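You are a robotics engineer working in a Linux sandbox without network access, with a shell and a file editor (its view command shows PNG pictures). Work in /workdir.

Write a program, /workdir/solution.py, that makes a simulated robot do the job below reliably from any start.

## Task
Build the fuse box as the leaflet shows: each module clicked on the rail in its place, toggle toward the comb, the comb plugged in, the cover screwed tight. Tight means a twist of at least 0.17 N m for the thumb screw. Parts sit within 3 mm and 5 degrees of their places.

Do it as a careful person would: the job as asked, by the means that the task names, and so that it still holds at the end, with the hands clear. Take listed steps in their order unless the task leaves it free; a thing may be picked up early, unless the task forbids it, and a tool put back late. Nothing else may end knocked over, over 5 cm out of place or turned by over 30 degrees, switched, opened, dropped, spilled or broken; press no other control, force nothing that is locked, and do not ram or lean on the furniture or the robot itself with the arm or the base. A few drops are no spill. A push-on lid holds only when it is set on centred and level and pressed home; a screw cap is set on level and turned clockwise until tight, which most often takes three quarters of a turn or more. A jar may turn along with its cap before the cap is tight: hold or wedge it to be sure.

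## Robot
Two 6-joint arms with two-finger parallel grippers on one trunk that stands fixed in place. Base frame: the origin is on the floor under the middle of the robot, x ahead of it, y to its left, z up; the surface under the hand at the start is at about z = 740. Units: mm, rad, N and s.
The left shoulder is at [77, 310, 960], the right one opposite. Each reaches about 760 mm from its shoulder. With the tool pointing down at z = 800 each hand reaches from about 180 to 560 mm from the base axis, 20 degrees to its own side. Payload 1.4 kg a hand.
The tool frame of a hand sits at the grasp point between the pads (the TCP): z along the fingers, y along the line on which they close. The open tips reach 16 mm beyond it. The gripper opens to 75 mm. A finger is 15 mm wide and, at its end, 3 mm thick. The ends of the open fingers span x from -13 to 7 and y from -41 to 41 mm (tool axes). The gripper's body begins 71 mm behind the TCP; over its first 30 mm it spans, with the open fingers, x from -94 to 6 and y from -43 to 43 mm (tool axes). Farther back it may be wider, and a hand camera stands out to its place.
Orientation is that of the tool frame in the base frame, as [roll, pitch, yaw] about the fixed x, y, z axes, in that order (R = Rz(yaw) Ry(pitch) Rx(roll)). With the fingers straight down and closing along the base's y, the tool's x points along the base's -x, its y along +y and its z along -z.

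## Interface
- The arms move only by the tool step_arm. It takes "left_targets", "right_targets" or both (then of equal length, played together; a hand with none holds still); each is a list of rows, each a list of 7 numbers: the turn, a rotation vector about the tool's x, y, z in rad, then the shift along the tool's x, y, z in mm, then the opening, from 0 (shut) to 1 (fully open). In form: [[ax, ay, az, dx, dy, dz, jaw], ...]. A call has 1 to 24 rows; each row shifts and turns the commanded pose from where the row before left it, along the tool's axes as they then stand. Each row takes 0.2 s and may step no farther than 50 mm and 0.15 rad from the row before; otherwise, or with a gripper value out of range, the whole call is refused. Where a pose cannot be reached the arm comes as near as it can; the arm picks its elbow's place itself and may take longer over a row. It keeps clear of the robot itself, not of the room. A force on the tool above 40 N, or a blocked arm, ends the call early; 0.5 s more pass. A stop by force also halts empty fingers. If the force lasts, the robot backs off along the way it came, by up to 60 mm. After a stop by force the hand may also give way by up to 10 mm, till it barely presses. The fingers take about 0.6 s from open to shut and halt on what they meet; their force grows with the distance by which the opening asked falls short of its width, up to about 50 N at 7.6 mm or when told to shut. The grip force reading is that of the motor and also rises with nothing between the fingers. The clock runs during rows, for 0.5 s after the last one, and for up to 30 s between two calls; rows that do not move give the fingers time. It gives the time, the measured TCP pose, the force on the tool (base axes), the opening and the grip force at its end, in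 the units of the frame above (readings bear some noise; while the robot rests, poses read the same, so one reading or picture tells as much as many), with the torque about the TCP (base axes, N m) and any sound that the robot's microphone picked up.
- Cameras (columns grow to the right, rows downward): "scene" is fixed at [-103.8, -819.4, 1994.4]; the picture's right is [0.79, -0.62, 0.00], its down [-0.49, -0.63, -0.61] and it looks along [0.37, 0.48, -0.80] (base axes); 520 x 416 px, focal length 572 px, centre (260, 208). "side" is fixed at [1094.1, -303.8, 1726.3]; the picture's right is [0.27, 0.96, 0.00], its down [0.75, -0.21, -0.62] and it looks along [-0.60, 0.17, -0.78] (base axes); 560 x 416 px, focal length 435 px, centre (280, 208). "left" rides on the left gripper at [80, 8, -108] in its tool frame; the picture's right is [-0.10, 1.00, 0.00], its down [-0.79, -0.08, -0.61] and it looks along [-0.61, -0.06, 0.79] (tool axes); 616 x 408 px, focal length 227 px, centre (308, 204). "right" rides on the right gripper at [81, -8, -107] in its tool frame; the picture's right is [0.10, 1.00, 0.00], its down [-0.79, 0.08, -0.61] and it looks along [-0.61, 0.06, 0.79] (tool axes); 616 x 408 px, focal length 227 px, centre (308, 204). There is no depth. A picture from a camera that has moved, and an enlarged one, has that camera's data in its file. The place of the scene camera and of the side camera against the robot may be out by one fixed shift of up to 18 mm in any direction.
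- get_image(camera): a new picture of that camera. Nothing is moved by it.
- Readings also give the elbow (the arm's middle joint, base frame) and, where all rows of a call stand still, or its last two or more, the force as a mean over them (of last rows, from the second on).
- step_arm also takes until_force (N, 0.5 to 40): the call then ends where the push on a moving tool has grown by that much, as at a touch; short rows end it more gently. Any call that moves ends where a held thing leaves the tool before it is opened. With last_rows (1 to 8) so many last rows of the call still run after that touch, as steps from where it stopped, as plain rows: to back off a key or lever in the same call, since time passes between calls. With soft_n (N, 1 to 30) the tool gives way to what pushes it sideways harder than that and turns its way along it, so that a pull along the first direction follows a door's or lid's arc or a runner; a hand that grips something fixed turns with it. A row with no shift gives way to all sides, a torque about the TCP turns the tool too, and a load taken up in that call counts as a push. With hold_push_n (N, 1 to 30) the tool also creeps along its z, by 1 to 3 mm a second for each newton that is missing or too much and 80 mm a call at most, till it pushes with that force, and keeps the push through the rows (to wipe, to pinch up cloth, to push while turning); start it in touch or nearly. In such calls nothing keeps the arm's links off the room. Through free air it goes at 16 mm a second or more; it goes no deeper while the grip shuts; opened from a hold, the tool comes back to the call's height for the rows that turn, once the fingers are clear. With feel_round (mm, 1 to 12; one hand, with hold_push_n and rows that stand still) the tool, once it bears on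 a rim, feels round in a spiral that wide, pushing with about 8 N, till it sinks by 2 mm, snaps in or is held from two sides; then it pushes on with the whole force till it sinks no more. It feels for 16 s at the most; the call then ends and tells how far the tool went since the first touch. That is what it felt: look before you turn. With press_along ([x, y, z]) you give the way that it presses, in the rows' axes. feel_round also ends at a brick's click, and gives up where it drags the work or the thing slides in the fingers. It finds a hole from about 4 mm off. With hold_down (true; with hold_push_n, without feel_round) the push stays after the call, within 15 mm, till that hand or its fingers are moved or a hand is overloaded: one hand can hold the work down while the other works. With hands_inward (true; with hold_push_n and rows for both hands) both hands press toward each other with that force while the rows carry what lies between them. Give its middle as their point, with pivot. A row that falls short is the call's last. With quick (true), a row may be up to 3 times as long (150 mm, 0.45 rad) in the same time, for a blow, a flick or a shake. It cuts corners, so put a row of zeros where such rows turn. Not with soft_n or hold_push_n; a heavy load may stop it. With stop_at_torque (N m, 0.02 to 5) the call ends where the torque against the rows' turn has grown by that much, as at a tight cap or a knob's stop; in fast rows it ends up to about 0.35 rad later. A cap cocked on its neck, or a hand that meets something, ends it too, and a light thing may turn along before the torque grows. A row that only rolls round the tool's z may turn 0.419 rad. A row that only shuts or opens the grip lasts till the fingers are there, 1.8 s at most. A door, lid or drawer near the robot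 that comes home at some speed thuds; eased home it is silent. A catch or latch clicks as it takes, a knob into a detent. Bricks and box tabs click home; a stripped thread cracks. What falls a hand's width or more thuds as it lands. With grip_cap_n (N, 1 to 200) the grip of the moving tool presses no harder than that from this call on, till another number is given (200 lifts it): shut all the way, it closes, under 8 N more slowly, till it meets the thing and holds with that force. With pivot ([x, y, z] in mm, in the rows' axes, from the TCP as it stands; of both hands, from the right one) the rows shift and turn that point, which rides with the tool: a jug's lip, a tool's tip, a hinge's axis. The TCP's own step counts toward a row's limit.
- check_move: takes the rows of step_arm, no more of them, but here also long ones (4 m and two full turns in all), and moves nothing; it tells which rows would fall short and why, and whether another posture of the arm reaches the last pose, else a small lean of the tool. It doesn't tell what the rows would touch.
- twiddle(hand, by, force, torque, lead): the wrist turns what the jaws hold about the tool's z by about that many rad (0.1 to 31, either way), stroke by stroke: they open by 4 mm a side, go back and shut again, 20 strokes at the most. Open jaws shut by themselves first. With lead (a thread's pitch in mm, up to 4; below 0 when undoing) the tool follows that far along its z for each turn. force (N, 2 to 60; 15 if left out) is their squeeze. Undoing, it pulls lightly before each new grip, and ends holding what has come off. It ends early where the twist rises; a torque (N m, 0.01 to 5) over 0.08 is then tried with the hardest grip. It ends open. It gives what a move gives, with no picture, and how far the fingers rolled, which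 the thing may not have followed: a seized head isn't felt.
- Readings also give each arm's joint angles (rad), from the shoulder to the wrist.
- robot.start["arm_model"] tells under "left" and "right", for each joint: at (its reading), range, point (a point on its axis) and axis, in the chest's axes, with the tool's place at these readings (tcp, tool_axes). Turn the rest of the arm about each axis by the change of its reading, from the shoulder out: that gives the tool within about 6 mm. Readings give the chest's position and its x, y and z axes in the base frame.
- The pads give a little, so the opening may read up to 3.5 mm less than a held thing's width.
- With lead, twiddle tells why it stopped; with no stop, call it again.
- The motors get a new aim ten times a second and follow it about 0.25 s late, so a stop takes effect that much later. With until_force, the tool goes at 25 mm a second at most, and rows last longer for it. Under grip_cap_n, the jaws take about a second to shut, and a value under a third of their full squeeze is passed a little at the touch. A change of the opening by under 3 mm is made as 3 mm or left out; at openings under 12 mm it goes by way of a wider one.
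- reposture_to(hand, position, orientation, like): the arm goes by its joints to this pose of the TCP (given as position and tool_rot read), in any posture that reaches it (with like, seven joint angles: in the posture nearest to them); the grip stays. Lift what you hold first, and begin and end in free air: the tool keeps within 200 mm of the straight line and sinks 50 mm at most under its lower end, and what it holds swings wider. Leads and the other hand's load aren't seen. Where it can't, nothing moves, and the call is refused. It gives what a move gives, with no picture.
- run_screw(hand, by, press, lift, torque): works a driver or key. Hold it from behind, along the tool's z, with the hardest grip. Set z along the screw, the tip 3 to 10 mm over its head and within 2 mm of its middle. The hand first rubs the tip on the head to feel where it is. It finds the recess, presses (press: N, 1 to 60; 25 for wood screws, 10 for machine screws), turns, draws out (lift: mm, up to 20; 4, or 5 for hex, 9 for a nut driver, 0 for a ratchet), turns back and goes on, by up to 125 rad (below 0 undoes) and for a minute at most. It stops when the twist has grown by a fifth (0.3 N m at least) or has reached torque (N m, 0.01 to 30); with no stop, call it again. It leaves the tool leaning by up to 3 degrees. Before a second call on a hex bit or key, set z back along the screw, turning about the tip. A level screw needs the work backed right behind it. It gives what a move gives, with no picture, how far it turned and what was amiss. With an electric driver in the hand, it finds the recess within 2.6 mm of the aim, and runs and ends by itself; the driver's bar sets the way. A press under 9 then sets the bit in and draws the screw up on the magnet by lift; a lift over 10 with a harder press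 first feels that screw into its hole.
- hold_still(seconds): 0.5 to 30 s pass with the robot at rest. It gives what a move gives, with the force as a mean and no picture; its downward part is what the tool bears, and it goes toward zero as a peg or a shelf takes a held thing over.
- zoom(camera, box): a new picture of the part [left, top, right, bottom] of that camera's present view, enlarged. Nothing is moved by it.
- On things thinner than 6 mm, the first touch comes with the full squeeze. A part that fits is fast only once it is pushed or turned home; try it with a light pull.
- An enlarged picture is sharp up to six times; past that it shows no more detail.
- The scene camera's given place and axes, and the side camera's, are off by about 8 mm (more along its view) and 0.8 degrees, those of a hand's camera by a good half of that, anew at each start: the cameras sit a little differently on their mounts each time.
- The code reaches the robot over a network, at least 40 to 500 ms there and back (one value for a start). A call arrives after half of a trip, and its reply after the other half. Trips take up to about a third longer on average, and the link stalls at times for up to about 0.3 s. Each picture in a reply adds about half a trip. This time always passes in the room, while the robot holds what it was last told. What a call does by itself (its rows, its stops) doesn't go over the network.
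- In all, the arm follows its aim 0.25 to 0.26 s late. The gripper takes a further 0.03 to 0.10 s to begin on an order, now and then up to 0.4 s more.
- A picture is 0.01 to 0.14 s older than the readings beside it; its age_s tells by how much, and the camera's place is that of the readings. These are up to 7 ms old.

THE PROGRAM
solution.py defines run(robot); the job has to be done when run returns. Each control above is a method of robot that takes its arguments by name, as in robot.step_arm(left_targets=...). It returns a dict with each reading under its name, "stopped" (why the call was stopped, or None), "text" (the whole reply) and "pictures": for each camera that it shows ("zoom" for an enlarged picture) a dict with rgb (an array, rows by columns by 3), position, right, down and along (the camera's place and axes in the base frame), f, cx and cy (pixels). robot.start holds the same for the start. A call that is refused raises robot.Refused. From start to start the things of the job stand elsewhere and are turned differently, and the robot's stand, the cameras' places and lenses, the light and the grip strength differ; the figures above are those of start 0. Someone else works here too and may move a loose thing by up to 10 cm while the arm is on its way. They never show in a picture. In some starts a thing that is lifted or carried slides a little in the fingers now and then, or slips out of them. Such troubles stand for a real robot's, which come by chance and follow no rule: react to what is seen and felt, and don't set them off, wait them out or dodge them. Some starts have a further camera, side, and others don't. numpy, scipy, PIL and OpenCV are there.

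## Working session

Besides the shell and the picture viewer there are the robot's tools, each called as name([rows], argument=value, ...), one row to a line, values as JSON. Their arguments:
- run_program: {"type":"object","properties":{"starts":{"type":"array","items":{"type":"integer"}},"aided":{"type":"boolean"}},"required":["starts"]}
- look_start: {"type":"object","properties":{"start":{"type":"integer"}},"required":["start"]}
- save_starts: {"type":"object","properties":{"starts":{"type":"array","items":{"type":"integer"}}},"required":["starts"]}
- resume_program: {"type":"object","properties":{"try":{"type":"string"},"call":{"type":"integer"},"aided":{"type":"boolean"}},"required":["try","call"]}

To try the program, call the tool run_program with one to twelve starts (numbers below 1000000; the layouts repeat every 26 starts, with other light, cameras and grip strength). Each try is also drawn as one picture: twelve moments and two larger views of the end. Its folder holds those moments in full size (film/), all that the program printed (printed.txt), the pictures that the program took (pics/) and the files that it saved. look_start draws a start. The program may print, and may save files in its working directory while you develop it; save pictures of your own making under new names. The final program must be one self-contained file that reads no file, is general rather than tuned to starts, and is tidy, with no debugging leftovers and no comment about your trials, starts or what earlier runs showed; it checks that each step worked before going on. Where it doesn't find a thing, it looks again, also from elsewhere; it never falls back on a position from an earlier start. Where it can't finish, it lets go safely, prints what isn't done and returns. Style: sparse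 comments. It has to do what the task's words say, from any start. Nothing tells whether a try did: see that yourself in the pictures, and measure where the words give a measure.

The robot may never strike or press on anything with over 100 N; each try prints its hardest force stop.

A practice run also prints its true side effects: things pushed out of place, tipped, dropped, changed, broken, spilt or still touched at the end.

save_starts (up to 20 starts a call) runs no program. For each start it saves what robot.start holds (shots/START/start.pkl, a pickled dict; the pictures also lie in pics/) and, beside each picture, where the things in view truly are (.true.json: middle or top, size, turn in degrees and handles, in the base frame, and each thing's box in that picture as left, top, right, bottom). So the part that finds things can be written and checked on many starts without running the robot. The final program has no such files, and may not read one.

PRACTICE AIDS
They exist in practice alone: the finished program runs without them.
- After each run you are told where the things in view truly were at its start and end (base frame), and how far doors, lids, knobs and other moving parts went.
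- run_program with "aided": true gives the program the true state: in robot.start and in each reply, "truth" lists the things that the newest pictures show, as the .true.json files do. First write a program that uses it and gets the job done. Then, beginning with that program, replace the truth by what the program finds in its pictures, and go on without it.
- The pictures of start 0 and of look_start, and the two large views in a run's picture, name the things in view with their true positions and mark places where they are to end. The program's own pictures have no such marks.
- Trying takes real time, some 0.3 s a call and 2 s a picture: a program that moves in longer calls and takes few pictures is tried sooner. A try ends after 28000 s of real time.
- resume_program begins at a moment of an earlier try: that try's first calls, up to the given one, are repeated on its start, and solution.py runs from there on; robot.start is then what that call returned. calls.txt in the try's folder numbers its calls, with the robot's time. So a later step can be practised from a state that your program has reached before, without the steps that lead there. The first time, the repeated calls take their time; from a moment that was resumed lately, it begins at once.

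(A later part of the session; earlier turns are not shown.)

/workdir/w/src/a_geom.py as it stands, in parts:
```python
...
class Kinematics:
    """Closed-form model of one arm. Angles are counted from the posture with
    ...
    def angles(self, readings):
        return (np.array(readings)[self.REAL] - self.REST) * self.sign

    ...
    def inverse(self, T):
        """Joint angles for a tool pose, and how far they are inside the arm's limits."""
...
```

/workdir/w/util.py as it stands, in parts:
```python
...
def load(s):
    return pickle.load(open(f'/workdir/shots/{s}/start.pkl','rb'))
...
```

```bash
cd /workdir; cat w/src/d_fit.py w/util.py w/exp/base.py
```

```text
from b_shape import *

# ---------------------------------------------------------------- pictures and model fitting

class Guess:
    """A pose under estimation, with its prior. Without a spread it is held fixed."""

    def __init__(self, T, mm=None, deg=None, about=(0, 0, 0)):
        self.T, self.prior, self.about = T.copy(), T.copy(), np.array(about, float)
        self.weight = None
        if mm is not None:
            spread = np.concatenate([np.broadcast_to(mm, 3), np.broadcast_to(deg, 3) * DEG])
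            self.weight = np.diag(1 / spread ** 2)

    def centre(self):
        return apply(self.T, self.about)

    def offset(self):
        return np.concatenate([self.centre() - apply(self.prior, self.about), rotvec(self.T[:3, :3] @ self.prior[:3, :3].T)])

    def nudge(self, d):
        self.T = shift(*d[:3]) @ turn(d[3:], self.centre()) @ self.T


def camera_pose(picture):
    R = np.column_stack([picture["right"], picture["down"], picture["along"]]).astype(float)
    u, _, vt = np.linalg.svd(R)
    return pose(picture["position"], u @ vt)


class View:
    """A picture with the estimate of the pose that it was taken from."""

    def __init__(self, picture, eye, gains=1.0):
        self.f, self.c = float(picture["f"]), np.array([picture["cx"], picture["cy"]]) - 0.5
        self.rgb, self.gains = np.asarray(picture["rgb"]), np.float32(gains)
        self.size = np.array(self.rgb.shape[1::-1])
        self.eye = eye
        self.riders = []
        self._levels = []

    def level(self, k):
        if not self._levels:
            raw = self.rgb.astype(np.float32)
            glare = np.clip((raw.min(axis=2, keepdims=True) - 215) / 30, 0, 1)
            self._levels.append(cv2.GaussianBlur(raw * (self.gains + glare * (1 - self.gains)), (0, 0), 0.6))
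        while len(self._levels) <= k:
            self._levels.append(cv2.pyrDown(self._levels[-1]))
        return self._levels[k]

    def sample(self, uv, k=0):
        flat = (uv / 2 ** k).reshape(len(uv), -1, 2).astype(np.float32)
        out = cv2.remap(self.level(k), flat, None, cv2.INTER_LINEAR, borderMode=cv2.BORDER_REPLICATE)
        return out.reshape(*uv.shape[:-1], 3)

    def pixels(self, local):
        return local[..., :2] / np.maximum(local[..., 2:], 1e-3) * self.f + self.c

    def project(self, points):
        return self.pixels(apply(inv(self.eye.T), points))

    def rays(self, uv):
        uv = np.asarray(uv, float)
        return np.concatenate([(uv - self.c) / self.f, np.ones((*uv.shape[:-1], 1))], axis=-1)

    def on_level(self, uv, height):
        d = self.rays(uv) @ self.eye.T[:3, :3].T
        return self.eye.T[:3, 3] + d * (height - self.eye.T[2, 3]) / np.minimum(d[..., 2:], -1e-3)

    def scale(self, point):
        """Pixels per mm at a point."""
        return self.f / max(apply(inv(self.eye.T), point)[2], 40.0)

    def inside(self, uv, border=3):
        return np.all((uv > border) & (uv < self.size - 1 - border), axis=-1)

    def hidden(self, local, others):
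        """Which points (camera frame) lie behind other shapes."""
        out = np.zeros(len(local), bool)
        if not len(local):
            return out
        C = inv(self.eye.T)
        directions = local / np.linalg.norm(local, axis=1, keepdims=True)
        for shape, T, swell in self.riders + [(s, C @ T, w) for s, T, w in others]:
            middle = apply(T, shape.middle)
            reach, radius = np.linalg.norm(middle), shape.radius + 2 * swell
            near = ~out
            if reach > radius:
                near &= directions @ middle > math.sqrt(reach ** 2 - radius ** 2)
            if near.any():
                back = inv(T)
                out[near] = shape.bulk.cast(back[:3, 3], local[near] @ back[:3, :3].T, swell) > 1
        return out


class Outline:
    """The points of a shape's edges that a view should show, with the paints on both sides."""

    def __init__(self, view, shape, T, others=(), k=0, most=260):
        M = inv(view.eye.T) @ T
        back = inv(M)
        eye = back[:3, 3]
        a, b, n1, n2 = np.moveaxis(shape.edges, 1, 0)
        front1, front2 = np.sum((eye - a) * n1, axis=1) > 0, np.sum((eye - a) * n2, axis=1) > 0
        smooth = np.sum(n1 * n2, axis=1) > 0.8
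        index = np.flatnonzero(np.where(smooth, front1 ^ front2, front1 | front2))
        a, b = a[index], b[index]
        depth = np.maximum(apply(M, (a + b) / 2)[:, 2], 90)
        length = np.linalg.norm((b - a) @ M[:2, :3].T, axis=1) * view.f / depth
        ends = np.cumsum(length)
        at = np.arange(0.5, ends[-1], max(3.0 * 2 ** k, ends[-1] / (2.2 * most)))
        which = np.searchsorted(ends, at)
        share = 1 - (ends[which] - at) / length[which]
        points = a[which] + share[:, None] * (b - a)[which]
        local = apply(M, points)
        keep = np.flatnonzero((local[:, 2] > 30) & view.inside(view.pixels(local)))
        self.wanted = 0
        if len(keep):
            keep = keep[shape.cast(eye, points[keep] - eye) < 1 + 0.35 / local[keep, 2]]
            self.wanted = len(keep)
            keep = keep[~view.hidden(local[keep], others)]
        self.count = 0
        if not len(keep):
            return
        uv = view.pixels(local[keep])
        along = view.pixels(local[keep] + 1e-3 * (b - a)[which[keep]] @ M[:3, :3].T) - uv
        normal = along[:, ::-1] * [1, -1] / (np.linalg.norm(along, axis=1, keepdims=True) + 1e-12)
        side = 2.0 * 2 ** k * normal
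        _, paint, faces = shape.cast(eye, view.rays(np.vstack([uv - side, uv + side])) @ back[:3, :3].T, faces=True)
        paint, faces = paint.reshape(2, -1), faces.reshape(2, -1, 3)
        same = paint[0] == paint[1]
        good = ~same | ((np.sum(faces[0] * faces[1], axis=1) < 0.75) & (paint[0] >= 0))
        self.shown = len(keep) / self.wanted
        keep = keep[good]
        self.count = len(keep)
        self.points, self.uv, self.normal, self.paint = points[keep], uv[good], normal[good], paint[:, good]
        self.edge, self.share = index[which[keep]], share[keep]
        lit = (faces[1] - faces[0])[good] @ T[2, :3]
        self.lighter = np.where(same[good] & (np.abs(lit) > 0.6), np.sign(lit), 0)
        black = (self.paint == PAINT["black"]).astype(int)
        self.lighter = np.where(same[good], self.lighter, black[0] - black[1])

    def measure(self, view, k, reach):
        """Edges found along each normal: their offsets in pixels and how well each fits."""
        step = 2 ** k
        s = np.arange(-reach - 2, reach + 3) * step
        line = self.uv[:, None] + s[None, :, None] * self.normal[:, None]
        along = 1.3 * step * (self.normal[:, ::-1] * [1, -1])[:, None]
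        before, on, after = view.sample(line - along, k), view.sample(line, k), view.sample(line + along, k)
        colour = (before + on + after) / 3
        rise = colour[:, 2:] - colour[:, :-2]
        noise = 5 + 0.045 * colour[:, 1:-1].mean(axis=2)
        across = np.sqrt(np.mean(rise ** 2, axis=2) + 2 * np.var(rise, axis=2))
        lengthwise = np.sqrt(np.mean((after - before)[:, 2:-2] ** 2, axis=2))
        left, mid, right = across[:, :-2], across[:, 1:-1], across[:, 2:]
        self.offsets = s[2:-2] + step * np.clip(0.5 * (left - right) / np.minimum(left - 2 * mid + right, -1e-3), -0.5, 0.5)
        fit = ((mid >= left) & (mid > right)) * mid ** 2 / (mid ** 2 + noise[:, 1:-1] ** 2 + 2 * lengthwise ** 2)
        fit *= np.where(rise[:, 1:-1].sum(axis=2) * self.lighter[:, None] < 0, 0.35, 1.0)
        sides = colour[:, :-4], colour[:, 4:]
        for own, other in ((0, 1), (1, 0)):
            paint = np.where(self.paint[own] < 0, ANY, self.paint[own])[:, None]
            fit *= 0.2 + 0.8 * likeness(sides[own], paint)
            tinted = (self.paint[other] != self.paint[own])[:, None] & (PAINT_TABLE[paint, 2] > 0)
            fit *= np.where(tinted, 1 - 0.5 * likeness(sides[other], paint), 1.0)
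        self.fits = fit * view.inside(line[:, 2:-2], 1)

    def score(self, width=1.2):
        return float(np.max(self.fits * np.exp(-0.5 * (self.offsets / width) ** 2), axis=1).mean())


def edge_slopes(view, outline, world):
    """Change of each edge offset (pixels) with a shift of its point in the base frame."""
    local = apply(inv(view.eye.T), world)
    n = outline.normal
    slope = np.column_stack([n, -np.sum(n * local[:, :2], axis=1) / local[:, 2]]) * view.f / local[:, 2:]
    return slope @ view.eye.T[:3, :3].T


def fit(sights, mm, least=0.0):
    """Adjusts the poses of shapes and cameras so that model edges meet picture edges.

    sights: (view, shape, guess, shapes in the way); mm: how far off the edges may be at first."""
    free = list({id(g): g for view, _, guess, _ in sights for g in (guess, view.eye) if g.weight is not None}.values())
    column = {id(g): slice(6 * i, 6 * i + 6) for i, g in enumerate(free)}
    scales = [view.scale(apply(guess.T, shape.middle)) for view, shape, guess, _ in sights]
    information = np.zeros((6 * len(free),) * 2)
    while True:
        last = mm * max(scales) < 3.5 or mm <= least
        terms = []
        for (view, shape, guess, others), scale in zip(sights, scales):
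            pixels = max(mm * scale, 2.0)
            k = int(np.clip(math.ceil(math.log2(pixels / 9)), 0, 2))
            outline = Outline(view, shape, guess.T, others, k)
            if outline.count < 4:
                continue
            outline.measure(view, k, min(14, math.ceil(pixels / 2 ** k) + 1))
            world = apply(guess.T, outline.points)
            slope = edge_slopes(view, outline, world)
            J = np.zeros((outline.count, 6 * len(free)))
            for g, sign in ((guess, 1), (view.eye, -1)):
                if g.weight is not None:
                    J[:, column[id(g)]] = sign * np.hstack([slope, np.cross(world - g.centre(), slope)])
            terms.append((outline, J, pixels, 2 ** k))
        prior, pull = np.zeros_like(information), np.zeros(6 * len(free))
        for g in free:
            prior[column[id(g)], column[id(g)]] = g.weight
            pull[column[id(g)]] = -g.weight @ g.offset()
        d = np.zeros(6 * len(free))
        for share in (0.6, 0.6, 0.45, 0.45, 0.33, 0.33, 0.25, 0.25):
            information, target = prior.copy(), pull.copy()
            for outline, J, pixels, step in terms:
                width = max(share * pixels, 0.6 * step)
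                w = outline.fits * np.exp(-0.5 * ((outline.offsets - (J @ d)[:, None]) / width) ** 2)
                total = w.sum(axis=1) + 1e-9
                weight = total / (total + 0.2) / (2 * width + 0.3) ** 2
                information += J.T @ (J * weight[:, None])
                target += J.T @ (weight * (w * outline.offsets).sum(axis=1) / total)
            d = np.linalg.solve(information, target)
        for g in free:
            g.nudge(d[column[id(g)]])
        if last:
            break
        mm *= 0.45
    if free:
        covariance = np.linalg.inv(information)
        for g in free:
            g.covariance = covariance[column[id(g)], column[id(g)]]


def agreement(view, shape, T, others=()):
    """How well a view shows a shape at a pose (0 to 1), and on how many edge points that rests."""
    outline = Outline(view, shape, T, others)
    if outline.count < 6:
        return 0.0, 0
    outline.measure(view, 0, 3)
    return outline.score(max(1.1, 0.35 * view.scale(apply(T, shape.middle)))), outline.count


class Finder:
    """Slides shapes over a picture, to find poses that are too far off for fitting."""

    BINS = 8

    def __init__(self, view, k):
        self.view, self.k, self.image = view, k, view.level(k)
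        gx, gy = cv2.Sobel(self.image, -1, 1, 0, scale=0.25), cv2.Sobel(self.image, -1, 0, 1, scale=0.25)
        xx, yy, xy = (gx * gx).mean(axis=2), (gy * gy).mean(axis=2), (gx * gy).mean(axis=2)
        power = xx + yy + (8 + 0.06 * self.image.mean(axis=2)) ** 2
        self.edges = []
        for a in np.arange(self.BINS) * math.pi / self.BINS:
            c, s = math.cos(a), math.sin(a)
            response = ((c * c * xx + s * s * yy + 2 * c * s * xy) / power) ** 3
            self.edges.append(cv2.GaussianBlur(response.astype(np.float32), (0, 0), 0.9))
        self.paints = {}

    def paint_map(self, paint):
        if paint not in self.paints:
            self.paints[paint] = likeness(self.image, np.array(paint)).astype(np.float32)
        return self.paints[paint]

    @staticmethod
    def gather(image, uv, reach, blank):
        """Sum of an image over points, for every shift within reach."""
        low, high = uv.min(axis=0) - reach, uv.max(axis=0) + reach + 1
        M = np.float32([[1, 0, -low[0]], [0, 1, -low[1]]])
        part = cv2.warpAffine(image, M, tuple(int(v) for v in high - low), flags=cv2.INTER_NEAREST, borderValue=blank)
        windows = np.lib.stride_tricks.sliding_window_view(part, (2 * reach + 1,) * 2)
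        at = uv - low - reach
        return windows[at[:, 1], at[:, 0]].sum(axis=0)

    def slide(self, shape, T, mm, others=()):
        """The best score and the shift in pixels that gives it."""
        view, step = self.view, 2 ** self.k
        outline = Outline(view, shape, T, others, self.k, most=130)
        if outline.count < 8:
            return 0.0, np.zeros(2)
        reach = int(min(60, mm * view.scale(apply(T, shape.middle)) / step + 1))
        uv = outline.uv / step
        bins = np.round(np.arctan2(outline.normal[:, 1], outline.normal[:, 0]) / math.pi * self.BINS).astype(int) % self.BINS
        cells = np.round(uv).astype(int)
        edges = sum(self.gather(self.edges[b], cells[bins == b], reach, 0.15) for b in np.unique(bins)) / outline.count
        paints = outline.paint.ravel()
        sides = np.round(np.vstack([uv - 2 * outline.normal, uv + 2 * outline.normal])).astype(int)
        opposite = outline.paint[::-1].ravel()
        colour, total = 0.0, 1e-9
        for paint in np.unique(paints[(paints >= 0) & (paints != ANY)]):
            own, beside = paints == paint, (opposite == paint) & (paints < 0)
            weight = math.sqrt(own.sum())
            agree = self.gather(self.paint_map(paint), sides[own], reach, 0.3) / own.sum()
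            if beside.any():
                agree = agree - 0.5 * self.gather(self.paint_map(paint), sides[beside], reach, 0.3) / own.sum()
            colour, total = colour + weight * agree, total + weight
        score = edges * (0.25 + np.maximum(colour / total, 0))
        row, col = np.unravel_index(score.argmax(), score.shape)
        return float(score[row, col]), (np.array([col, row]) - reach) * float(step)


def slid(view, shape, T, pixels):
    """The pose moved on its level so that its picture shifts by so many pixels."""
    middle = apply(T, shape.middle)
    return shift(*(view.on_level(view.project(middle) + pixels, middle[2]) - middle)) @ T
import pickle, json, glob, numpy as np, cv2
def load(s):
    return pickle.load(open(f'/workdir/shots/{s}/start.pkl','rb'))
def truth(s):
    out={}
    for f in glob.glob(f'/workdir/shots/{s}/pics/*.true.json'):
        for t in json.load(open(f))['things']:
            out[(t['name'],tuple(t['centre']))]=t
    return sorted(out.values(), key=lambda t:t['name'])
def save(name, rgb, k=1):
    if k!=1: rgb=cv2.resize(rgb,None,fx=k,fy=k,interpolation=cv2.INTER_CUBIC if k>1 else cv2.INTER_AREA)
    cv2.imwrite(f'/workdir/w/{name}', rgb[...,::-1])
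def tile(ims, cols):
    h=max(i.shape[0] for i in ims); w=max(i.shape[1] for i in ims)
    rows=(len(ims)+cols-1)//cols
    o=np.zeros((rows*h,cols*w,3),np.uint8)
    for k,i in enumerate(ims):
        o[k//cols*h:k//cols*h+i.shape[0],k%cols*w:k%cols*w+i.shape[1]]=i
    return o
def pics_of(run,h='right'):
    return [l for l in pickle.load(open(f'/workdir/runs/{run}/{h}.pkl','rb')) if l['tag']=='pic']
def loadpic(f):
    c=json.load(open(f.replace('.png','.json'))); c={k:np.array(v) if isinstance(v,list) else v for k,v in c.items()}
    c['rgb']=cv2.imread(f)[...,::-1].copy(); return c
def prj(c,P):
    d=np.asarray(P,float)-c['position'];z=d@c['along']
    return np.stack([c['cx']+c['f']*(d@c['right'])/z,c['cy']+c['f']*(d@c['down'])/z],-1)
def ortho(cs,T,xr,yr,k=4,grid=10):
    xs=np.arange(xr[0],xr[1],1/k);ys=np.arange(yr[1],yr[0],-1/k)
    G=np.stack([*np.meshgrid(xs,ys),np.zeros((len(ys),len(xs)))],-1)@T[:3,:3].T+T[:3,3]
    out=np.zeros(G.shape,np.uint8)
    for c in cs:
        uv=(prj(c,G)-0.5).astype(np.float32);H,W=c['rgb'].shape[:2]
        ok=(uv[...,0]>0)&(uv[...,0]<W-1)&(uv[...,1]>0)&(uv[...,1]<H-1)
        out[ok]=cv2.remap(c['rgb'],uv[...,0],uv[...,1],cv2.INTER_CUBIC)[ok]
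    for x in range(int(np.ceil(xr[0]/grid))*grid,int(xr[1]),grid):
        for y in range(int(np.ceil(yr[0]/grid))*grid,int(yr[1]),grid):
            cv2.circle(out,(int((x-xr[0])*k),int((yr[1]-y)*k)),2 if (x%50==0 and y%50==0) else 1,(255,0,255),-1)
        if x%20==0: cv2.putText(out,str(x),(int((x-xr[0])*k)-8,12),0,0.4,(255,255,0),1)
    for y in range(int(np.ceil(yr[0]/grid))*grid,int(yr[1]),grid):
        if y%20==0: cv2.putText(out,str(y),(0,int((yr[1]-y)*k)+4),0,0.4,(255,255,0),1)
    return out
import sys, pickle, time
sys.path.insert(0,'/workdir/w/src')
from a_geom import *
np.set_printoptions(precision=3,suppress=True,linewidth=170)
def rpose(r,h): return pose(r[h+'_position'],Rotation.from_euler('xyz',r[h+'_tool_rot']).as_matrix())
def down(p,yaw=0,tilt=0,tdir=0):
    ax=np.array([math.sin(tdir*DEG),-math.cos(tdir*DEG),0])
    return pose(p,rot(ax*tilt*DEG)@rot(Z*yaw*DEG)@Kinematics.DOWN)
class A:
    def __init__(s,robot,h):
        s.robot=robot;s.h=h;s.r=robot.start;s.k=Kinematics(robot.start['arm_model'][h],np.array(robot.start['chest position']))
        s.cmd=rpose(s.r,h);s.jaw=s.r[h+'_grip_width']/75;s.log=[]
    def T(s): return rpose(s.r,s.h)
    def rec(s,tag): s.log.append(dict(tag=tag,cmd=s.cmd.copy(),r={k:v for k,v in s.r.items() if k!='pictures'}))
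    def repo(s,T):
        s.r=s.robot.reposture_to(hand=s.h,position=T[:3,3].tolist(),orientation=Rotation.from_matrix(T[:3,:3]).as_euler('xyz').tolist(),like=s.k.readings(s.k.inverse(T)[0]))
        s.cmd=T.copy();s.rec('repo')
    def path(s,Ts,still=0,**kw):
        rows=[]
        for T in Ts:
            D=inv(s.cmd)@T; rows.append([*rotvec(D),*D[:3,3],s.jaw]); s.cmd=T.copy()
        rows+=[[0,0,0,0,0,0,s.jaw]]*still
        for i in range(0,len(rows),24):
            s.r=s.robot.step_arm(**{s.h+'_targets':[[float(x) for x in r] for r in rows[i:i+24]]},**kw)
            if s.r['stopped']: print('STOP',s.r['stopped']); break
        s.rec('path')
    def go(s,T,mm=30,rad=0.12,still=0,**kw):
        d,a=gap(s.cmd,T); n=max(1,math.ceil(max(d/mm,a/rad)))
        s.path([blend(s.cmd,T,(i+1)/n) for i in range(n)],still,**kw)
    def grip(s,w,**kw):
        s.jaw=w/75; s.path([s.cmd],**kw)
    def pic(s,cam=None,box=None):
        cam=cam or s.h
        p=s.robot.zoom(camera=cam,box=[float(b) for b in box])['pictures']['zoom'] if box is not None else s.robot.get_image(camera=cam)['pictures'][cam]
        s.log.append(dict(tag='pic',cam=cam,pic=p,cmd=s.cmd.copy(),r={k:v for k,v in s.r.items() if k!='pictures'})); return p
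    def zoomat(s,cam,P,k=6):
        c=s.robot.start['pictures'][cam] if cam in('scene','side') else s.pic(cam)
        d=np.array(P,float)-c['position'];z=d@c['along'];u=c['cx']+c['f']*(d@c['right'])/z;v=c['cy']+c['f']*(d@c['down'])/z
        H,W=c['rgb'].shape[:2];w=W/k;h=H/k
        u=np.clip(u,w/2,W-w/2);v=np.clip(v,h/2,H-h/2)
        return s.pic(cam,[u-w/2,v-h/2,u+w/2,v+h/2])
    def dump(s): pickle.dump(s.log,open(s.h+'.pkl','wb'))
ARMS=[]
_init=A.__init__
def _i(s,*a): _init(s,*a); ARMS.append(s)
A.__init__=_i
def saved(f):
    def run(robot):
        try: f(robot)
        finally:
            for a in ARMS: a.dump()
    return run
def jm(R,q,still=0,rate=0.05):
    q0=R.k.inverse(R.cmd)[0]; N=int(np.abs(q-q0).max()/rate)+1
    R.path([R.k.forward(q0+(q-q0)*(i+1)/N) for i in range(N)],still=still)
```

```bash
cd /workdir; cat w/exp/viz.py w/exp/m_parts.py w/exp/m_box2.py; cat shots/0/pics/000_scene.true.json | head -80; cat solution.py
```

```text
import sys; sys.path.insert(0,'/workdir/w/src'); sys.path.insert(0,'/workdir/w')
from base import *
from util import *
from d_fit import *
def draw(view,items,k=1,crop=None,thin=False):
    im=cv2.resize(view.rgb,None,fx=k,fy=k,interpolation=cv2.INTER_CUBIC); allp=[]
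    for shape,T,others in items:
        o=Outline(view,shape,T,others,most=500)
        if not o.count: continue
        o.measure(view,0,3); s=np.max(o.fits*np.exp(-.5*(o.offsets/1.2)**2),1); allp.append(o.uv)
        for p,q in zip((o.uv+.5)*k-.5,s): cv2.circle(im,(int(p[0]*16),int(p[1]*16)),12,(0,255,0) if q>.3 else (255,0,255),-1,cv2.LINE_AA,4)
    if crop and allp:
        p=np.vstack(allp)*k; a=np.maximum(p.min(0)-crop,0).astype(int); b=(p.max(0)+crop).astype(int); im=im[a[1]:b[1],a[0]:b[0]]
    return im
def fitsize(im,w,h):
    k=min(w/im.shape[1],h/im.shape[0]); return cv2.resize(im,None,fx=k,fy=k,interpolation=cv2.INTER_AREA if k<1 else cv2.INTER_CUBIC)
def dimfit(build,P,free,obs,mm=2.5,iters=4,prior=2.0):
    """obs: list of (view, guess, others[,build]); jointly fits dims and poses"""
    for it in range(iters):
        sh={}
        def shp(b,k=None):
            if (b,k) not in sh: sh[b,k]=b(P if k is None else {**P,k:P[k]+0.01})
            return sh[b,k]
        H=np.eye(len(free))/prior**2; g=np.zeros(len(free)); sc=[]
        for ob in obs:
            v,G,oth=ob[:3]; b=ob[3] if len(ob)>3 else build; S=shp(b)
            fit([(v,S,G,oth)],1.5)
            o=Outline(v,S,G.T,oth,most=700)
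            if o.count<10: continue
            px=max(2,mm*v.scale(apply(G.T,S.middle))); o.measure(v,0,int(px)+1); sc.append(o.score())
            W=apply(G.T,o.points); sl=edge_slopes(v,o,W)
            Jp=np.hstack([sl,np.cross(W-G.centre(),sl)]); Jd=np.zeros((o.count,len(free)))
            for i,k in enumerate(free):
                S2=shp(b,k); c1=np.vstack([s.corners for s in S.solids]); c2=np.vstack([s.corners for s in S2.solids])
                if 'idx' not in S.__dict__:
                    off=np.cumsum([0]+[len(s.corners) for s in S.solids])
                    S.idx=np.array([[off[n]+np.abs(s.corners-e[j]).sum(1).argmin() for j in (0,1)] for n,s in enumerate(S.solids) for e in s.edges])
                dc=(c2-c1)/0.01; ii=S.idx[o.edge]; dp=dc[ii[:,0]]*(1-o.share[:,None])+dc[ii[:,1]]*o.share[:,None]
                Jd[:,i]=np.sum(sl*(dp@G.T[:3,:3].T),1)
            w=o.fits*np.exp(-.5*(o.offsets/(0.6*px))**2); j=w.argmax(1); r=o.offsets[np.arange(o.count),j]; w=w.max(1); w=w/(w+.2)/4
            A=Jp.T@(Jp*w[:,None])+G.weight; B=Jp.T@(Jd*w[:,None]); Ai=np.linalg.inv(A)
            H+=Jd.T@(Jd*w[:,None])-B.T@Ai@B; g+=Jd.T@(w*r)-B.T@Ai@(Jp.T@(w*r))
        d=np.linalg.solve(H,g)
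        for k,x in zip(free,d): P[k]+=x*1.2
        mm=max(mm*0.8,0.6)
    sd=np.sqrt(np.diag(np.linalg.inv(H)))
    print('score',np.round(np.mean(sc),3),' '.join(f'{k}={P[k]:.2f}({s:.2f})' for k,s in zip(free,sd)))
    return P
from c_models import *
def plot(series,w=420,h=330):
    ims=[]
    for title,curves in series:
        im=np.full((h,w,3),255,np.uint8); P=np.vstack(curves); lo,hi=P.min(0),P.max(0)+1e-9
        for c,col in zip(curves,[(200,0,0),(0,0,220),(0,150,0),(0,0,0)]):
            q=((np.array(c)-lo)/(hi-lo)*[w-30,-(h-50)]+[15,h-15]).astype(np.int32); cv2.polylines(im,[q],False,col,1,cv2.LINE_AA)
            for p in q: cv2.circle(im,tuple(int(x) for x in p),2,col,-1)
        cv2.putText(im,f'{title} x {lo[0]:.1f}..{hi[0]:.1f} y {lo[1]:.1f}..{hi[1]:.1f}',(5,15),0,.5,(0,0,0),1); ims.append(im)
    return ims
def fingers(w):
    return [Shape([Solid([(x,e*y,z) for x,z,t in((7,16,3),(-4,16,3),(7,-60,24),(-80,-60,24)) for y in(w/2,w/2+t)],'black')]) for e in(-1,1)]+[Shape([block((-94,8),60,(-190,-60),'black')])]
def wide(v,S,T,mm=50):
    F=Finder(v,1); H=[]
    for a in(-5,0,5):
        T1=turn(Z*a*DEG,T[:3,3])@T; s,px=F.slide(S,T1,mm); C=v.eye.T
        r0=v.rays(v.project(apply(T1,S.middle))); r1=v.rays(v.project(apply(T1,S.middle))+px)
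        H.append((s,turn(rotvec(swing(C[:3,:3]@r0,C[:3,:3]@r1)),C[:3,3])@T1))
    out=[]
    for s,T1 in sorted(H,key=lambda h:-h[0])[:2]+[(0,T)]:
        G=Guess(T1,15,4); fit([(v,S,G,[])],12); G=Guess(G.T,15,4); fit([(v,S,G,[])],5); out.append((agreement(v,S,G.T)[0],G))
    return max(out,key=lambda o:o[0])
from viz import *
PM=dict(w=17.6,w2=35.6,l=41,sh=50,fh=7,slot=36,nw=17.6,nw2=35.6,nl=22.5,nh=72,tw=10,tw2=26,t0=-15,t1=-6,th=80,hy=-32,hr=3,hx=9,pw=12,pw2=30,p0=-18,p1=2,sy=32,sr=3)
def module(P,c='white',two=True):
    g=type('o',(),P); w,nw,tw,pw=(g.w2,g.nw2,g.tw2,g.pw2) if two else (g.w,g.nw,g.tw,g.pw)
    s=[block(w/2,g.l,(g.fh,g.sh),'white'),block(w/2,(-g.l,-g.slot/2),(0,g.fh),'white'),block(w/2,(g.slot/2,g.l),(0,g.fh),'white'),
       block(nw/2,g.nl,(g.sh,g.nh),c),block(tw/2,(g.t0,g.t1),(g.nh,g.th),'black'),label(pw/2,(g.p0,g.p1),g.nh,'black'),spot((g.hx if two else 0,g.hy,g.sh),Z,g.hr,'black'),spot((g.hx if two else 0,g.sy,g.sh),Z,g.sr,'steel')]
    return Shape(s)
def brk(c): return lambda P: module(P,c,False)
BRK={c:brk(c) for c in('orange','red','yellow','blue')}
PC=dict(l=61,w=9,z0=8,z1=10,sl=60,sw=3,z2=24,pr=2,pitch=18)
def comb(P):
    g=type('o',(),P)
    return Shape([block(g.l,g.w,(g.z0,g.z1),'copper'),block(g.sl,g.sw,(g.z1,g.z2),'black')]+[drum((i*g.pitch,0,P.get('zb',0)),(i*g.pitch,0,g.z0),g.pr,'copper') for i in range(-3,4)])
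PB=dict(l=35,w=6,h=28,pitch=11,tr=3.5,hr=2.5,hz=18)
def bar(P,c):
    g=type('o',(),P); s=[block(g.l,g.w,(0,g.h),c)]
    for i in range(6):
        x=(i-2.5)*g.pitch; s+=[spot((x,0,g.h),Z,g.tr,'any')]+[spot((x,e*g.w,g.hz),Y*e,g.hr,'black') for e in(-1,1)]
    return Shape(s)
BAR={c:(lambda c:lambda P:bar(P,c))(c) for c in('blue','green')}
PS=dict(r=12.3,z0=18,z1=30,sr=2.4)
def screw(P):
    g=type('o',(),P); return Shape([drum((0,0,g.z0),(0,0,g.z1),g.r,'black'),drum((0,0,0),(0,0,g.z0),g.sr,'steel')])
PV=dict(x=134,y=89,h=54.5,t=3,wx=73,wy0=-35.3,wy1=11.3,rl=72,ra=-52,rb=28,rw=6,rh=71.5,hx=110,hr=3.3,tx=-85,ty=47.5,tw=15,th=26)
def cover(P):
    g=type('o',(),P)
    s=frame(span(0,2*g.x),span(0,2*g.y),span(0,2*g.x-6),span(0,2*g.y-6),(0,g.h),'white')+frame(span(0,2*g.x-6),span(0,2*g.y-6),span(0,2*g.wx),(g.wy0,g.wy1),(g.h-g.t,g.h),'white')
    s+=[block(g.rl,span(y,g.rw),(g.h,g.rh),'white') for y in(g.ra,g.rb)]+[spot((e*g.hx,0,g.h),Z,g.hr,'black') for e in(-1,1)]
    s.append(Solid([(x,y,z) for x,y in((g.tx-g.tw,g.ty),(g.tx+g.tw,g.ty),(g.tx,g.ty+g.th)) for z in(g.h-.6,g.h+.04)],'yellow',flat=True))
    return Shape(s)
def mk(l):
    v=View(l['pic'],Guess(camera_pose(l['pic'])))
    if l['cam'] in('left','right'): v.riders=[(Shape([Solid([(x,e*y,z) for x,z,t in((7,16,3),(-4,16,3),(7,-60,24),(-80,-60,24)) for y in(37.5,37.5+t)],'black')]),inv(v.eye.T)@rpose(l['r'],l['cam']),4) for e in(-1,1)]
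    return v
def hunt(v,S,Rs,c,mm=40,top=4):
    sc=v.scale(c); k=int(np.clip(round(math.log2(sc*S.radius/45)),0,2)); F=Finder(v,k); H=[]
    for R in Rs:
        T=pose(np.array(c)-R@S.middle,R); s,px=F.slide(S,T,mm); H.append((s,slid(v,S,T,px)))
    H.sort(key=lambda h:-h[0]); out=[]
    for s,T in H[:top]:
        G=Guess(T,12,6,S.middle); fit([(v,S,G,[])],5); G=Guess(G.T,12,5,S.middle); fit([(v,S,G,[])],2.5); out.append((agreement(v,S,G.T)[0],G))
    return max(out,key=lambda o:o[0])
def things(name):
    return [l for run in('007_start2','007_start7','006_start25') for h in('left','right') for l in pics_of(run,h) if l.get('thing',{}).get('name')==name]
if __name__=='__main__':
    which=sys.argv[1]; obs=[]
    def gather(name,build,P,Rf,thr=0.3):
        S=build(P)
        for l in things(name):
            v=mk(l);t=l['thing'];a,G=hunt(v,S,Rf(t),t['centre']); print(round(a,2),end=' ')
            if a>thr: obs.append((v,G,[],build))
    yaws=lambda R0,st=12:[rot(Z*a*DEG)@R0 for a in range(0,360,st)]
    near=lambda t:[rot(Z*(t['yaw']+a)*DEG) for a in(-5,0,5)]
    if which=='m':
        P=PM;gather('earth leakage module',module,P,lambda t:yaws(rot(Y*90*DEG))+yaws(rot(-Y*90*DEG)),.33);gather('rail breaker',BRK['orange'],P,near);free=[k for k in P if k!='l']
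        for i in (17,18):
            p=loadpic(f'/workdir/runs/002_start6/pics/0{i}_zoom.png');v=View(p,Guess(camera_pose(p)))
            for c,ce in(('red',(457,272,792)),('yellow',(456,320,792)) if i==18 else ('blue',(574,276,792))):
                a,G=hunt(v,BRK[c](P),[rot(-Z*88*DEG)],ce,25);print(round(a,2),end=' ');obs.append((v,G,[],BRK[c]))
    if which=='c': P=PC;gather('busbar comb',comb,P,lambda t:yaws(rot(X*t['tilt']*DEG),6),.33);free=[k for k in P if k not in('pitch',)]
    if which=='b':
        P=PB;free=[k for k in P if k!='l']
        for n,c in(('neutral bar','blue'),('earth bar','green')): gather(n,BAR[c],P,near,.4)
    if which=='s': P=PS;gather('thumb screw',screw,P,lambda t:[np.eye(3)] if t['tilt']==0 else yaws(rot(X*90*DEG)),.4);free=['z0','z1','sr']
    if which=='v': P=PV;gather('fuse box cover',cover,P,near,.4);free=[k for k in P if k not in('x','y')]
    dimfit(None,P,free,obs,mm=2,iters=10,prior=3)
    save(which+'.png',tile([fitsize(draw(o[0],[(o[3](P),o[1].T,[])],3,30),500,400) for o in obs[:12]],4))
from m_box import *
P.update(bt=18,wx=130,wy=85,wt=3,wz=43,fz=21,px=110,rx=85,ry=-12,rw=35,rz=28.5,pitch=18.07,sx=72.5,st=8,sw=30,sz=42.5,ly=39.5,lw=17,lh=16,kx=46,ky=58,kw=77,kh=19,kiw=71,kih=13,kz=29)
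S=box(P);obs=[]
def mk(p): return View(p,Guess(camera_pose(p)))
groups=[]
for run in ('005_start2','005_start21'):
    L=[l['pic'] for l in pics_of(run)]
    groups+=[(L[0:5],(620,-70,-90))]+([(L[5:10],(620,-70,-90))] if run[-1]=='1' else [])
groups.append(([loadpic(f'/workdir/runs/002_start6/pics/0{i}_zoom.png') for i in (11,12,13,14)],(670,-120,-90)))
for run,c in (('007_start2',(620,-70,-90)),('007_start7',(608,-66,-92)),('006_start25',(670,-70,-90))):
    groups+=[([l['pic']],c) for l in pics_of(run) if l.get('thing',{}).get('name')=='fuse box']
for ps,c in groups:
    v=mk(ps[0]);T=pose([c[0],c[1],740],rot(Z*c[2]*DEG));G=Guess(locate(v,S,T,45),30,4); fit([(v,S,G,[])],7)
    for p in ps[1:] or ps:
        v=mk(p);g=Guess(G.T,3,1);fit([(v,S,g,[])],2);a=agreement(v,S,g.T)[0];print(round(a,2),round(v.scale(T[:3,3]),1),end='; ')
        if a>.45: obs.append((v,g,[]))
dimfit(box,P,[k for k in P if k not in('bx','by','by0')],obs,mm=1.5,iters=8)
{"time_s": 0.0, "things": [{"name": "fuse box", "centre": [613.0, -129.0, 785.0], "size": [300.0, 210.0, 89.0], "yaw": -88.0, "tilt": 0, "foot_top_z": [740.0, 829.0], "box": [272, 134, 379, 241]}, {"name": "neutral bar", "centre": [628.0, 413.0, 754.0], "size": [70.0, 12.0, 28.0], "yaw": -138.0, "tilt": 0, "foot_top_z": [740.0, 768.0], "box": [199, 67, 208, 88]}, {"name": "earth bar", "centre": [695.0, 91.0, 754.0], "size": [70.0, 12.0, 28.0], "yaw": -92.0, "tilt": 0, "foot_top_z": [740.0, 768.0]}, {"name": "busbar comb", "centre": [425.0, -260.0, 756.0], "size": [122.0, 18.0, 24.0], "yaw": -73.0, "tilt": 88, "foot_top_z": [740.0, 772.0], "box": [268, 236, 312, 265]}, {"name": "fuse box cover", "centre": [596.0, -546.0, 785.0], "size": [268.0, 178.0, 72.0], "yaw": -93.0, "tilt": 4, "foot_top_z": [740.0, 831.0], "box": [357, 225, 496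, 356]}, {"name": "earth leakage module", "centre": [581.0, 152.0, 766.0], "size": [36.0, 82.0, 80.0], "yaw": -97.0, "tilt": 81, "foot_top_z": [740.0, 793.0]}, {"name": "rail breaker", "centre": [405.0, 229.0, 792.0], "size": [18.0, 82.0, 80.0], "yaw": -97.0, "tilt": 0, "foot_top_z": [752.0, 831.0], "box": [161, 121, 191, 144]}, {"name": "rail breaker", "centre": [422.0, 372.0, 792.0], "size": [18.0, 82.0, 80.0], "yaw": -97.0, "tilt": 0, "foot_top_z": [752.0, 831.0], "box": [140, 91, 169, 120]}, {"name": "rail breaker", "centre": [527.0, 263.0, 792.0], "size": [18.0, 82.0, 80.0], "yaw": -97.0, "tilt": 0, "foot_top_z": [752.0, 831.0], "box": [190, 96, 218, 125]}, {"name": "rail breaker", "centre": [521.0, 215.0, 792.0], "size": [18.0, 82.0, 80.0], "yaw": -97.0, "tilt": 0, "foot_top_z": [752.0, 831.0], "box": [198, 106, 226, 134]}, {"name": "rail breaker", "centre": [417.0, 324.0, 792.0], "size": [18.0, 82.0, 80.0], "yaw": -97.0, "tilt": 0, "foot_top_z": [752.0, 831.0], "box": [147, 101, 176, 130]}, {"name": "rail breaker", "centre": [411.0, 277.0, 792.0], "size": [18.0, 82.0, 80.0], "yaw": -97.0, "tilt": 0, "foot_top_z": [752.0, 831.0], "box": [154, 111, 183, 140]}, {"name": "thumb screw", "centre": [383.0, -149.0, 755.0], "size": [25.0, 25.0, 30.0], "yaw": -94.0, "tilt": 0, "foot_top_z": [740.0, 770.0], "box": [245, 223, 255, 234]}, {"name": "thumb screw", "centre": [314.0, -272.0, 755.0], "size": [25.0, 25.0, 30.0], "yaw": 6.0, "tilt": 0, "foot_top_z": [740.0, 770.0], "box": [253, 270, 264, 281]}, {"name": "cover board", "centre": [516.0, -450.0, 754.0], "size": [280.0, 290.0, 28.0], "yaw": -93.0, "tilt": 0, "foot_top_z": [740.0, 768.0], "box": [287, 217, 449, 363]}, {"name": "breaker board", "centre": [508.0, 289.0, 749.0], "size": [210.0, 290.0, 18.0], "yaw": -97.0, "tilt":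 0, "foot_top_z": [740.0, 758.0], "box": [137, 80, 246, 146]}]}import sys; sys.path.insert(0,'/workdir/w/exp')
from base import *
@saved
def run(robot):
    R=A(robot,'right')
    c=np.array([t for t in robot.start['truth'] if t['name']=='fuse box'][0]['centre'])
    T=down([c[0]-90,c[1]-10,880],60,25,25); R.repo(down([400,-200,950],50,10,20)); q0=R.k.inverse(T)[0]; print(R.k.inverse(T))
    jm(R,q0,still=2); R.pic()
    amp=np.array([2.5,6,6,6,5,4])/1000
    for sg in (np.array([1,-1,1,-1,1,1]),):
        for d,n in((1,8),(-1,18),(1,18),(-1,8)):
            for i in range(n):
                q0=q0+d*sg*amp; jm(R,q0); R.log[-1]['tag']='ramp'; R.pic()
    rng=np.random.default_rng(1)
    for k in range(10):
        q=R.k.inverse(T)[0]+rng.normal(0,.04,6); jm(R,q); R.log[-1]['tag']='pre'
        d=np.array([8,35,-30,30,20,15])/1000
        R.path([R.k.forward(q+d*a) for a in np.repeat([1.3,-1.2,1.1,-1.0,.9,-.8,.6,0],2)],quick=True); R.log[-1]['tag']='dither'; R.pic()
```

View /workdir/start0/pics/000_side.png

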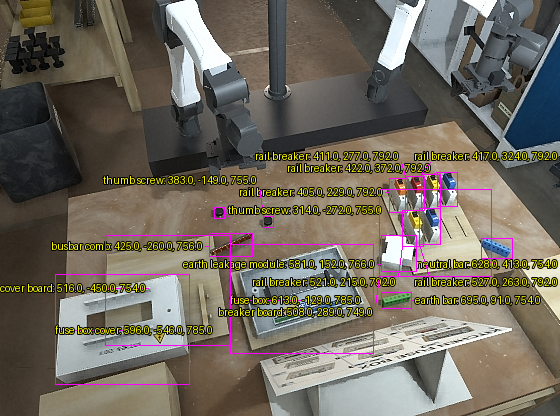

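View /workdir/start0/pics/000_scene.png

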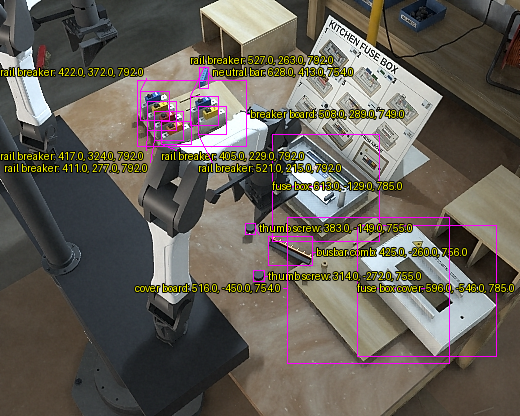

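```bash
cd /workdir/w/exp; cat an1.py; cat > an2.py <<'E'
from viz import *
L=pickle.load(open('/workdir/runs/009_start10/right.pkl','rb'))
st=load(10);K=Kinematics(st['arm_model']['right'],np.array(st['chest position']))
np.set_printoptions(precision=0,suppress=True,linewidth=170)
q0=None
for l in L:
    if l['tag'] in('ramp',):
        qc=K.inverse(l['cmd'])[0];qm=K.angles(l['r']['right_joint angles'])
        if q0 is None:q0=qc
        print((qc-q0)*1e3,(qm-q0)*1e3,(qc-qm)*1e3,np.round(l['r']['right_ft_force'],0))
print(L[3]['r']['text'])
E
OMP_NUM_THREADS=1 python an2.py
```

```text
from viz import *
log=pickle.load(open('/workdir/runs/009_start10/right.pkl','rb'));s=load(10);k=Kinematics(s['arm_model']['right'],np.array(s['chest position']))
B=pose([601,-43,740],rot(-Z*90*DEG)); FG=fingers(75); E=np.eye(4); rows=[]
for i,l in enumerate(log):
    if l['tag']!='pic': continue
    C=camera_pose(l['pic']); T=rpose(l['r'],'right'); M=inv(T)@C
    v=View(l['pic'],Guess(C)); v.riders=[(f,inv(M),4) for f in FG]
    a,G=wide(v,BOX,E@B) if not rows or log[i-1]['tag']=='dither' else (0,Guess(E@B,15,4))
    fit([(v,BOX,G,[])],4); a=agreement(v,BOX,G.T)[0]; E=G.T@inv(B); Tt=inv(E)@T
    rows.append((log[i-1]['tag'],k.inverse(l['cmd'])[0],k.inverse(T)[0],k.inverse(Tt)[0],a,Tt[:3,3]-T[:3,3],l['cmd'][:3,3]-T[:3,3],np.sqrt(np.diag(G.covariance))))
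R=[r for r in rows if r[0]=='ramp']; print(np.round([r[4] for r in rows],2), R[0][7])
qc,q,qt=(np.array([r[i] for r in R])*1000 for i in(1,2,3))
print((qt-q).mean(0), np.array([r[5] for r in R]).mean(0))
save('a.png',tile(plot([(f'j{j+1}',[np.c_[qc[:,j],q[:,j]]-qc[0,j],np.c_[qc[:,j],qt[:,j]-(qt-q).mean(0)[j]]-qc[0,j]]) for j in range(6)]),3))
for r in rows:
    if r[0]=='dither': print(np.round((r[1]-r[2])*1000),np.round((r[3]-r[2])*1000),np.round(r[5],1),np.round(r[6],1))
[0. 0. 0. 0. 0. 0.] [ -4. -17.  19.  17.  11.   4.] [  4.  17. -19. -17. -11.  -4.] [-8. -6. -1.]
[ 2. -6.  6. -6.  5.  4.] [ -4. -17.  19.  15.  11.   4.] [  6.  11. -13. -21.  -6.   0.] [-8. -4. -1.]
[  5. -12.  12. -12.  10.   8.] [ -2. -17.  19.   5.  13.   4.] [  7.   5.  -7. -17.  -3.   4.] [-2. -2.  0.]
[  7. -18.  18. -18.  15.  12.] [  1. -17.  18.   1.  13.   6.] [  6.  -1.  -0. -19.   2.   6.] [-2. -1. -0.]
[ 10. -24.  24. -24.  20.  16.] [  4. -17.  18. -11.  13.   6.] [  6.  -7.   6. -13.   7.  10.] [5. 2. 0.]
[ 12. -30.  30. -30.  25.  20.] [  4. -19.  18. -13.  15.   7.] [  8. -11.  12. -17.  10.  13.] [6. 3. 2.]
[ 15. -36.  36. -36.  30.  24.] [ 10. -19.  19. -16.  15.   9.] [  5. -17.  17. -20.  15.  15.] [7. 4. 1.]
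[ 17. -42.  42. -42.  35.  28.] [ 11. -19.  32. -30.  17.  13.] [  6. -23.  10. -12.  18.  15.] [8. 6. 0.]
[ 15. -36.  36. -36.  30.  24.] [ 11. -19.  33. -34.  15.  14.] [  4. -17.   3.  -2.  15.  10.] [ 4.  3. -1.]
[ 12. -30.  30. -30.  25.  20.] [ 11. -19.  35. -34.  15.  13.] [  1. -11.  -5.   4.  10.   7.] [-2. -2. -2.]
[ 10. -24.  24. -24.  20.  16.] [ 10. -19.  33. -34.  15.  14.] [-0. -5. -9. 10.  5.  2.] [-2. -1. -2.]
[  7. -18.  18. -18.  15.  12.] [  8. -19.  33. -34.  13.  13.] [ -1.   1. -15.  16.   2.  -1.] [-6. -4. -1.]
[  5. -12.  12. -12.  10.   8.] [  6. -19.  26. -25.  13.  13.] [ -1.   7. -14.  13.  -3.  -5.] [-8. -5. -2.]
[ 2. -6.  6. -6.  5.  4.] [  6. -17.  26. -25.  11.  13.] [ -4.  11. -20.  19.  -6.  -9.] [-8. -5. -1.]
[0. 0. 0. 0. 0. 0.] [  4. -17.  21. -18.  11.  11.] [ -4.  17. -21.  18. -11. -11.] [-9. -4. -1.]
[-2.  6. -6.  6. -5. -4.] [  4. -17.  19. -16.  11.   7.] [ -7.  23. -25.  22. -16. -11.] [-10.  -6.  -2.]
[ -5.  12. -12.  12. -10.  -8.] [  3. -14.  11.  -9.   4.   4.] [ -8.  26. -23.  21. -14. -12.] [-9. -5. -0.]
[ -7.  18. -18.  18. -15. -12.] [ 1. -9.  7.  0. -1.  2.] [ -9.  27. -25.  18. -14. -14.] [-9. -6. -2.]
[-10.  24. -24.  24. -20. -16.] [-2. -0. -5.  7. -3. -7.] [ -8.  24. -19.  17. -17.  -9.] [-10.  -6.  -1.]
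[-12.  30. -30.  30. -25. -20.] [-4. -0. -5.  7. -8. -7.] [ -9.  30. -25.  23. -17. -13.] [-10.  -5.  -1.]
[-15.  36. -36.  36. -30. -24.] [ -8.   9. -12.  15. -13.  -8.] [ -7.  27. -24.  21. -17. -16.] [-12.  -7.  -1.]
[-17.  42. -42.  42. -35. -28.] [ -9.  14. -17.  24. -20. -17.] [ -9.  28. -25.  18. -15. -11.] [-11.  -6.  -2.]
[-20.  48. -48.  48. -40. -32.] [-15.  19. -17.  26. -22. -19.] [ -5.  29. -31.  22. -18. -13.] [-11.  -6.  -2.]
[-22.  54. -54.  54. -45. -36.] [-15.  28. -28.  31. -31. -26.] [ -8.  26. -26.  23. -14. -10.] [-11.  -6.  -2.]
[-25.  60. -60.  60. -50. -40.] [-20.  33. -33.  38. -32. -28.] [ -5.  27. -27.  22. -18. -12.] [-12.  -7.  -2.]
[-27.  66. -66.  66. -55. -44.] [-22.  33. -35.  40. -38. -31.] [ -6.  33. -31.  26. -17. -13.] [-12.  -6.  -2.]
[-25.  60. -60.  60. -50. -40.] [-22.  37. -40.  47. -39. -33.] [ -3.  23. -20.  13. -11.  -7.] [-10.  -6.  -1.]
[-22.  54. -54.  54. -45. -36.] [-22.  37. -40.  47. -38. -33.] [ -1.  17. -14.   7.  -7.  -3.] [-7. -5. -1.]
[-20.  48. -48.  48. -40. -32.] [-20.  37. -40.  47. -38. -33.] [-0. 11. -8.  1. -2.  1.] [-7. -4. -1.]
[-17.  42. -42.  42. -35. -28.] [-18.  37. -40.  47. -38. -33.] [ 0.  5. -2. -5.  3.  5.] [-3. -2.  0.]
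[-15.  36. -36.  36. -30. -24.] [-16.  37. -42.  47. -38. -33.] [  1.  -1.   6. -11.   8.   9.] [2. 1. 1.]
[-12.  30. -30.  30. -25. -20.] [-16.  37. -42.  47. -36. -31.] [  3.  -7.  12. -17.  11.  11.] [2. 1. 2.]
[-10.  24. -24.  24. -20. -16.] [-15.  35. -36.  38. -36. -28.] [  5. -11.  12. -14.  16.  12.] [7. 4. 2.]
[ -7.  18. -18.  18. -15. -12.] [-15.  35. -36.  38. -31. -26.] [  7. -17.  18. -20.  16.  14.] [6. 4. 2.]
[ -5.  12. -12.  12. -10.  -8.] [-11.  35. -16.  26. -31. -22.] [  6. -23.   4. -14.  21.  14.] [10.  6.  0.]
[-2.  6. -6.  6. -5. -4.] [ -8.  35. -14.  20. -25. -19.] [  5. -29.   8. -14.  20.  15.] [10.  7.  1.]
[0. 0. 0. 0. 0. 0.] [ -4.  33.  -9.  12. -17. -10.] [  4. -33.   9. -12.  17.  10.] [11.  6. -0.]
[ 2. -6.  6. -6.  5.  4.] [ -2.  28.  -3.   7. -11.  -8.] [  4. -34.   9. -13.  16.  12.] [11.  6. -0.]
[  5. -12.  12. -12.  10.   8.] [ 1. 26. -3.  5. -6. -8.] [  4. -38.  15. -17.  16.  16.] [11.  5. -0.]
[  7. -18.  18. -18.  15.  12.] [ 1. 23. -2.  3.  1. -0.] [  6. -41.  20. -21.  14.  12.] [ 9.  5. -2.]
[ 10. -24.  24. -24.  20.  16.] [ 6. 14.  2.  0.  3.  2.] [  4. -38.  22. -24.  17.  14.] [11.  6.  1.]
[ 12. -30.  30. -30.  25.  20.] [ 8.  9. 12. -9.  8.  7.] [  4. -39.  18. -21.  17.  13.] [12.  7.  1.]
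[ 15. -36.  36. -36.  30.  24.] [  8.   4.  14. -14.  15.   9.] [  7. -40.  22. -22.  15.  15.] [11.  7.  1.]
[ 17. -42.  42. -42.  35.  28.] [ 10.  -5.  28. -27.  20.  16.] [  7. -37.  14. -15.  15.  12.] [12.  6.  0.]
[ 15. -36.  36. -36.  30.  24.] [ 10.  -7.  30. -28.  22.  20.] [  5. -29.   6.  -8.   8.   4.] [11.  6. -0.]
[ 12. -30.  30. -30.  25.  20.] [ 10.  -7.  30. -28.  22.  20.] [  2. -23.  -0.  -2.   3.   0.] [ 5.  3. -1.]
[ 10. -24.  24. -24.  20.  16.] [ 10.  -7.  30. -28.  20.  20.] [ -0. -17.  -6.   4.  -0.  -4.] [ 3.  1. -1.]
[  7. -18.  18. -18.  15.  12.] [  8.  -7.  30. -28.  20.  18.] [ -1. -11. -12.  10.  -5.  -6.] [-3. -2. -3.]
[  5. -12.  12. -12.  10.   8.] [  6.  -5.  30. -28.  18.  18.] [ -1.  -7. -18.  16.  -8. -10.] [-4. -3. -2.]
[ 2. -6.  6. -6.  5.  4.] [  4.  -5.  30. -25.  18.  18.] [ -2.  -1. -24.  19. -13. -14.] [-6. -3. -4.]
[0. 0. 0. 0. 0. 0.] [  4.  -5.  23. -20.  18.  14.] [ -4.   5. -23.  20. -18. -14.] [-7. -3. -2.]
[-2.  6. -6.  6. -5. -4.] [  3.  -5.  19. -16.  17.  13.] [ -6.  11. -25.  22. -22. -17.] [-8. -4. -2.]
t: 5.2
left_position: [266.7, 453.9, 960.1]
left_tool_rot: [-3.135, -0.021, -3.129]
left_ft_force: [0.1, 0.2, 0.2]
left_moment: [0.03, -0.02, 0.06]
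left_grip_width: 74.9
left_finger_force: 0.1
left_joint angles: [-0.55, 0.106, 0.0, 1.796, 1.26, 1.574, -0.538]
left_elbow: [100.9, 324.9, 1222.0]
right_position: [504.4, -56.1, 882.9]
right_tool_rot: [-2.899, 0.349, -2.042]
right_ft_force: [-8.2, -6.2, -1.3]
right_moment: [-0.01, 0.15, 0.08]
right_grip_width: 74.9
right_finger_force: 0.0
right_joint angles: [0.557, 0.723, 0.0, 1.251, 0.747, 1.606, -0.508]
right_elbow: [225.3, -197.0, 1157.9]
right joints allow a turn about the tool's z of: [2.618, -1.571]
chest position: [-0.3, 0.0, 959.9]
chest axes: [[1.0, 0.0, 0.0], [0.0, 1.0, 0.0], [0.0, 0.0, 1.0]]
```

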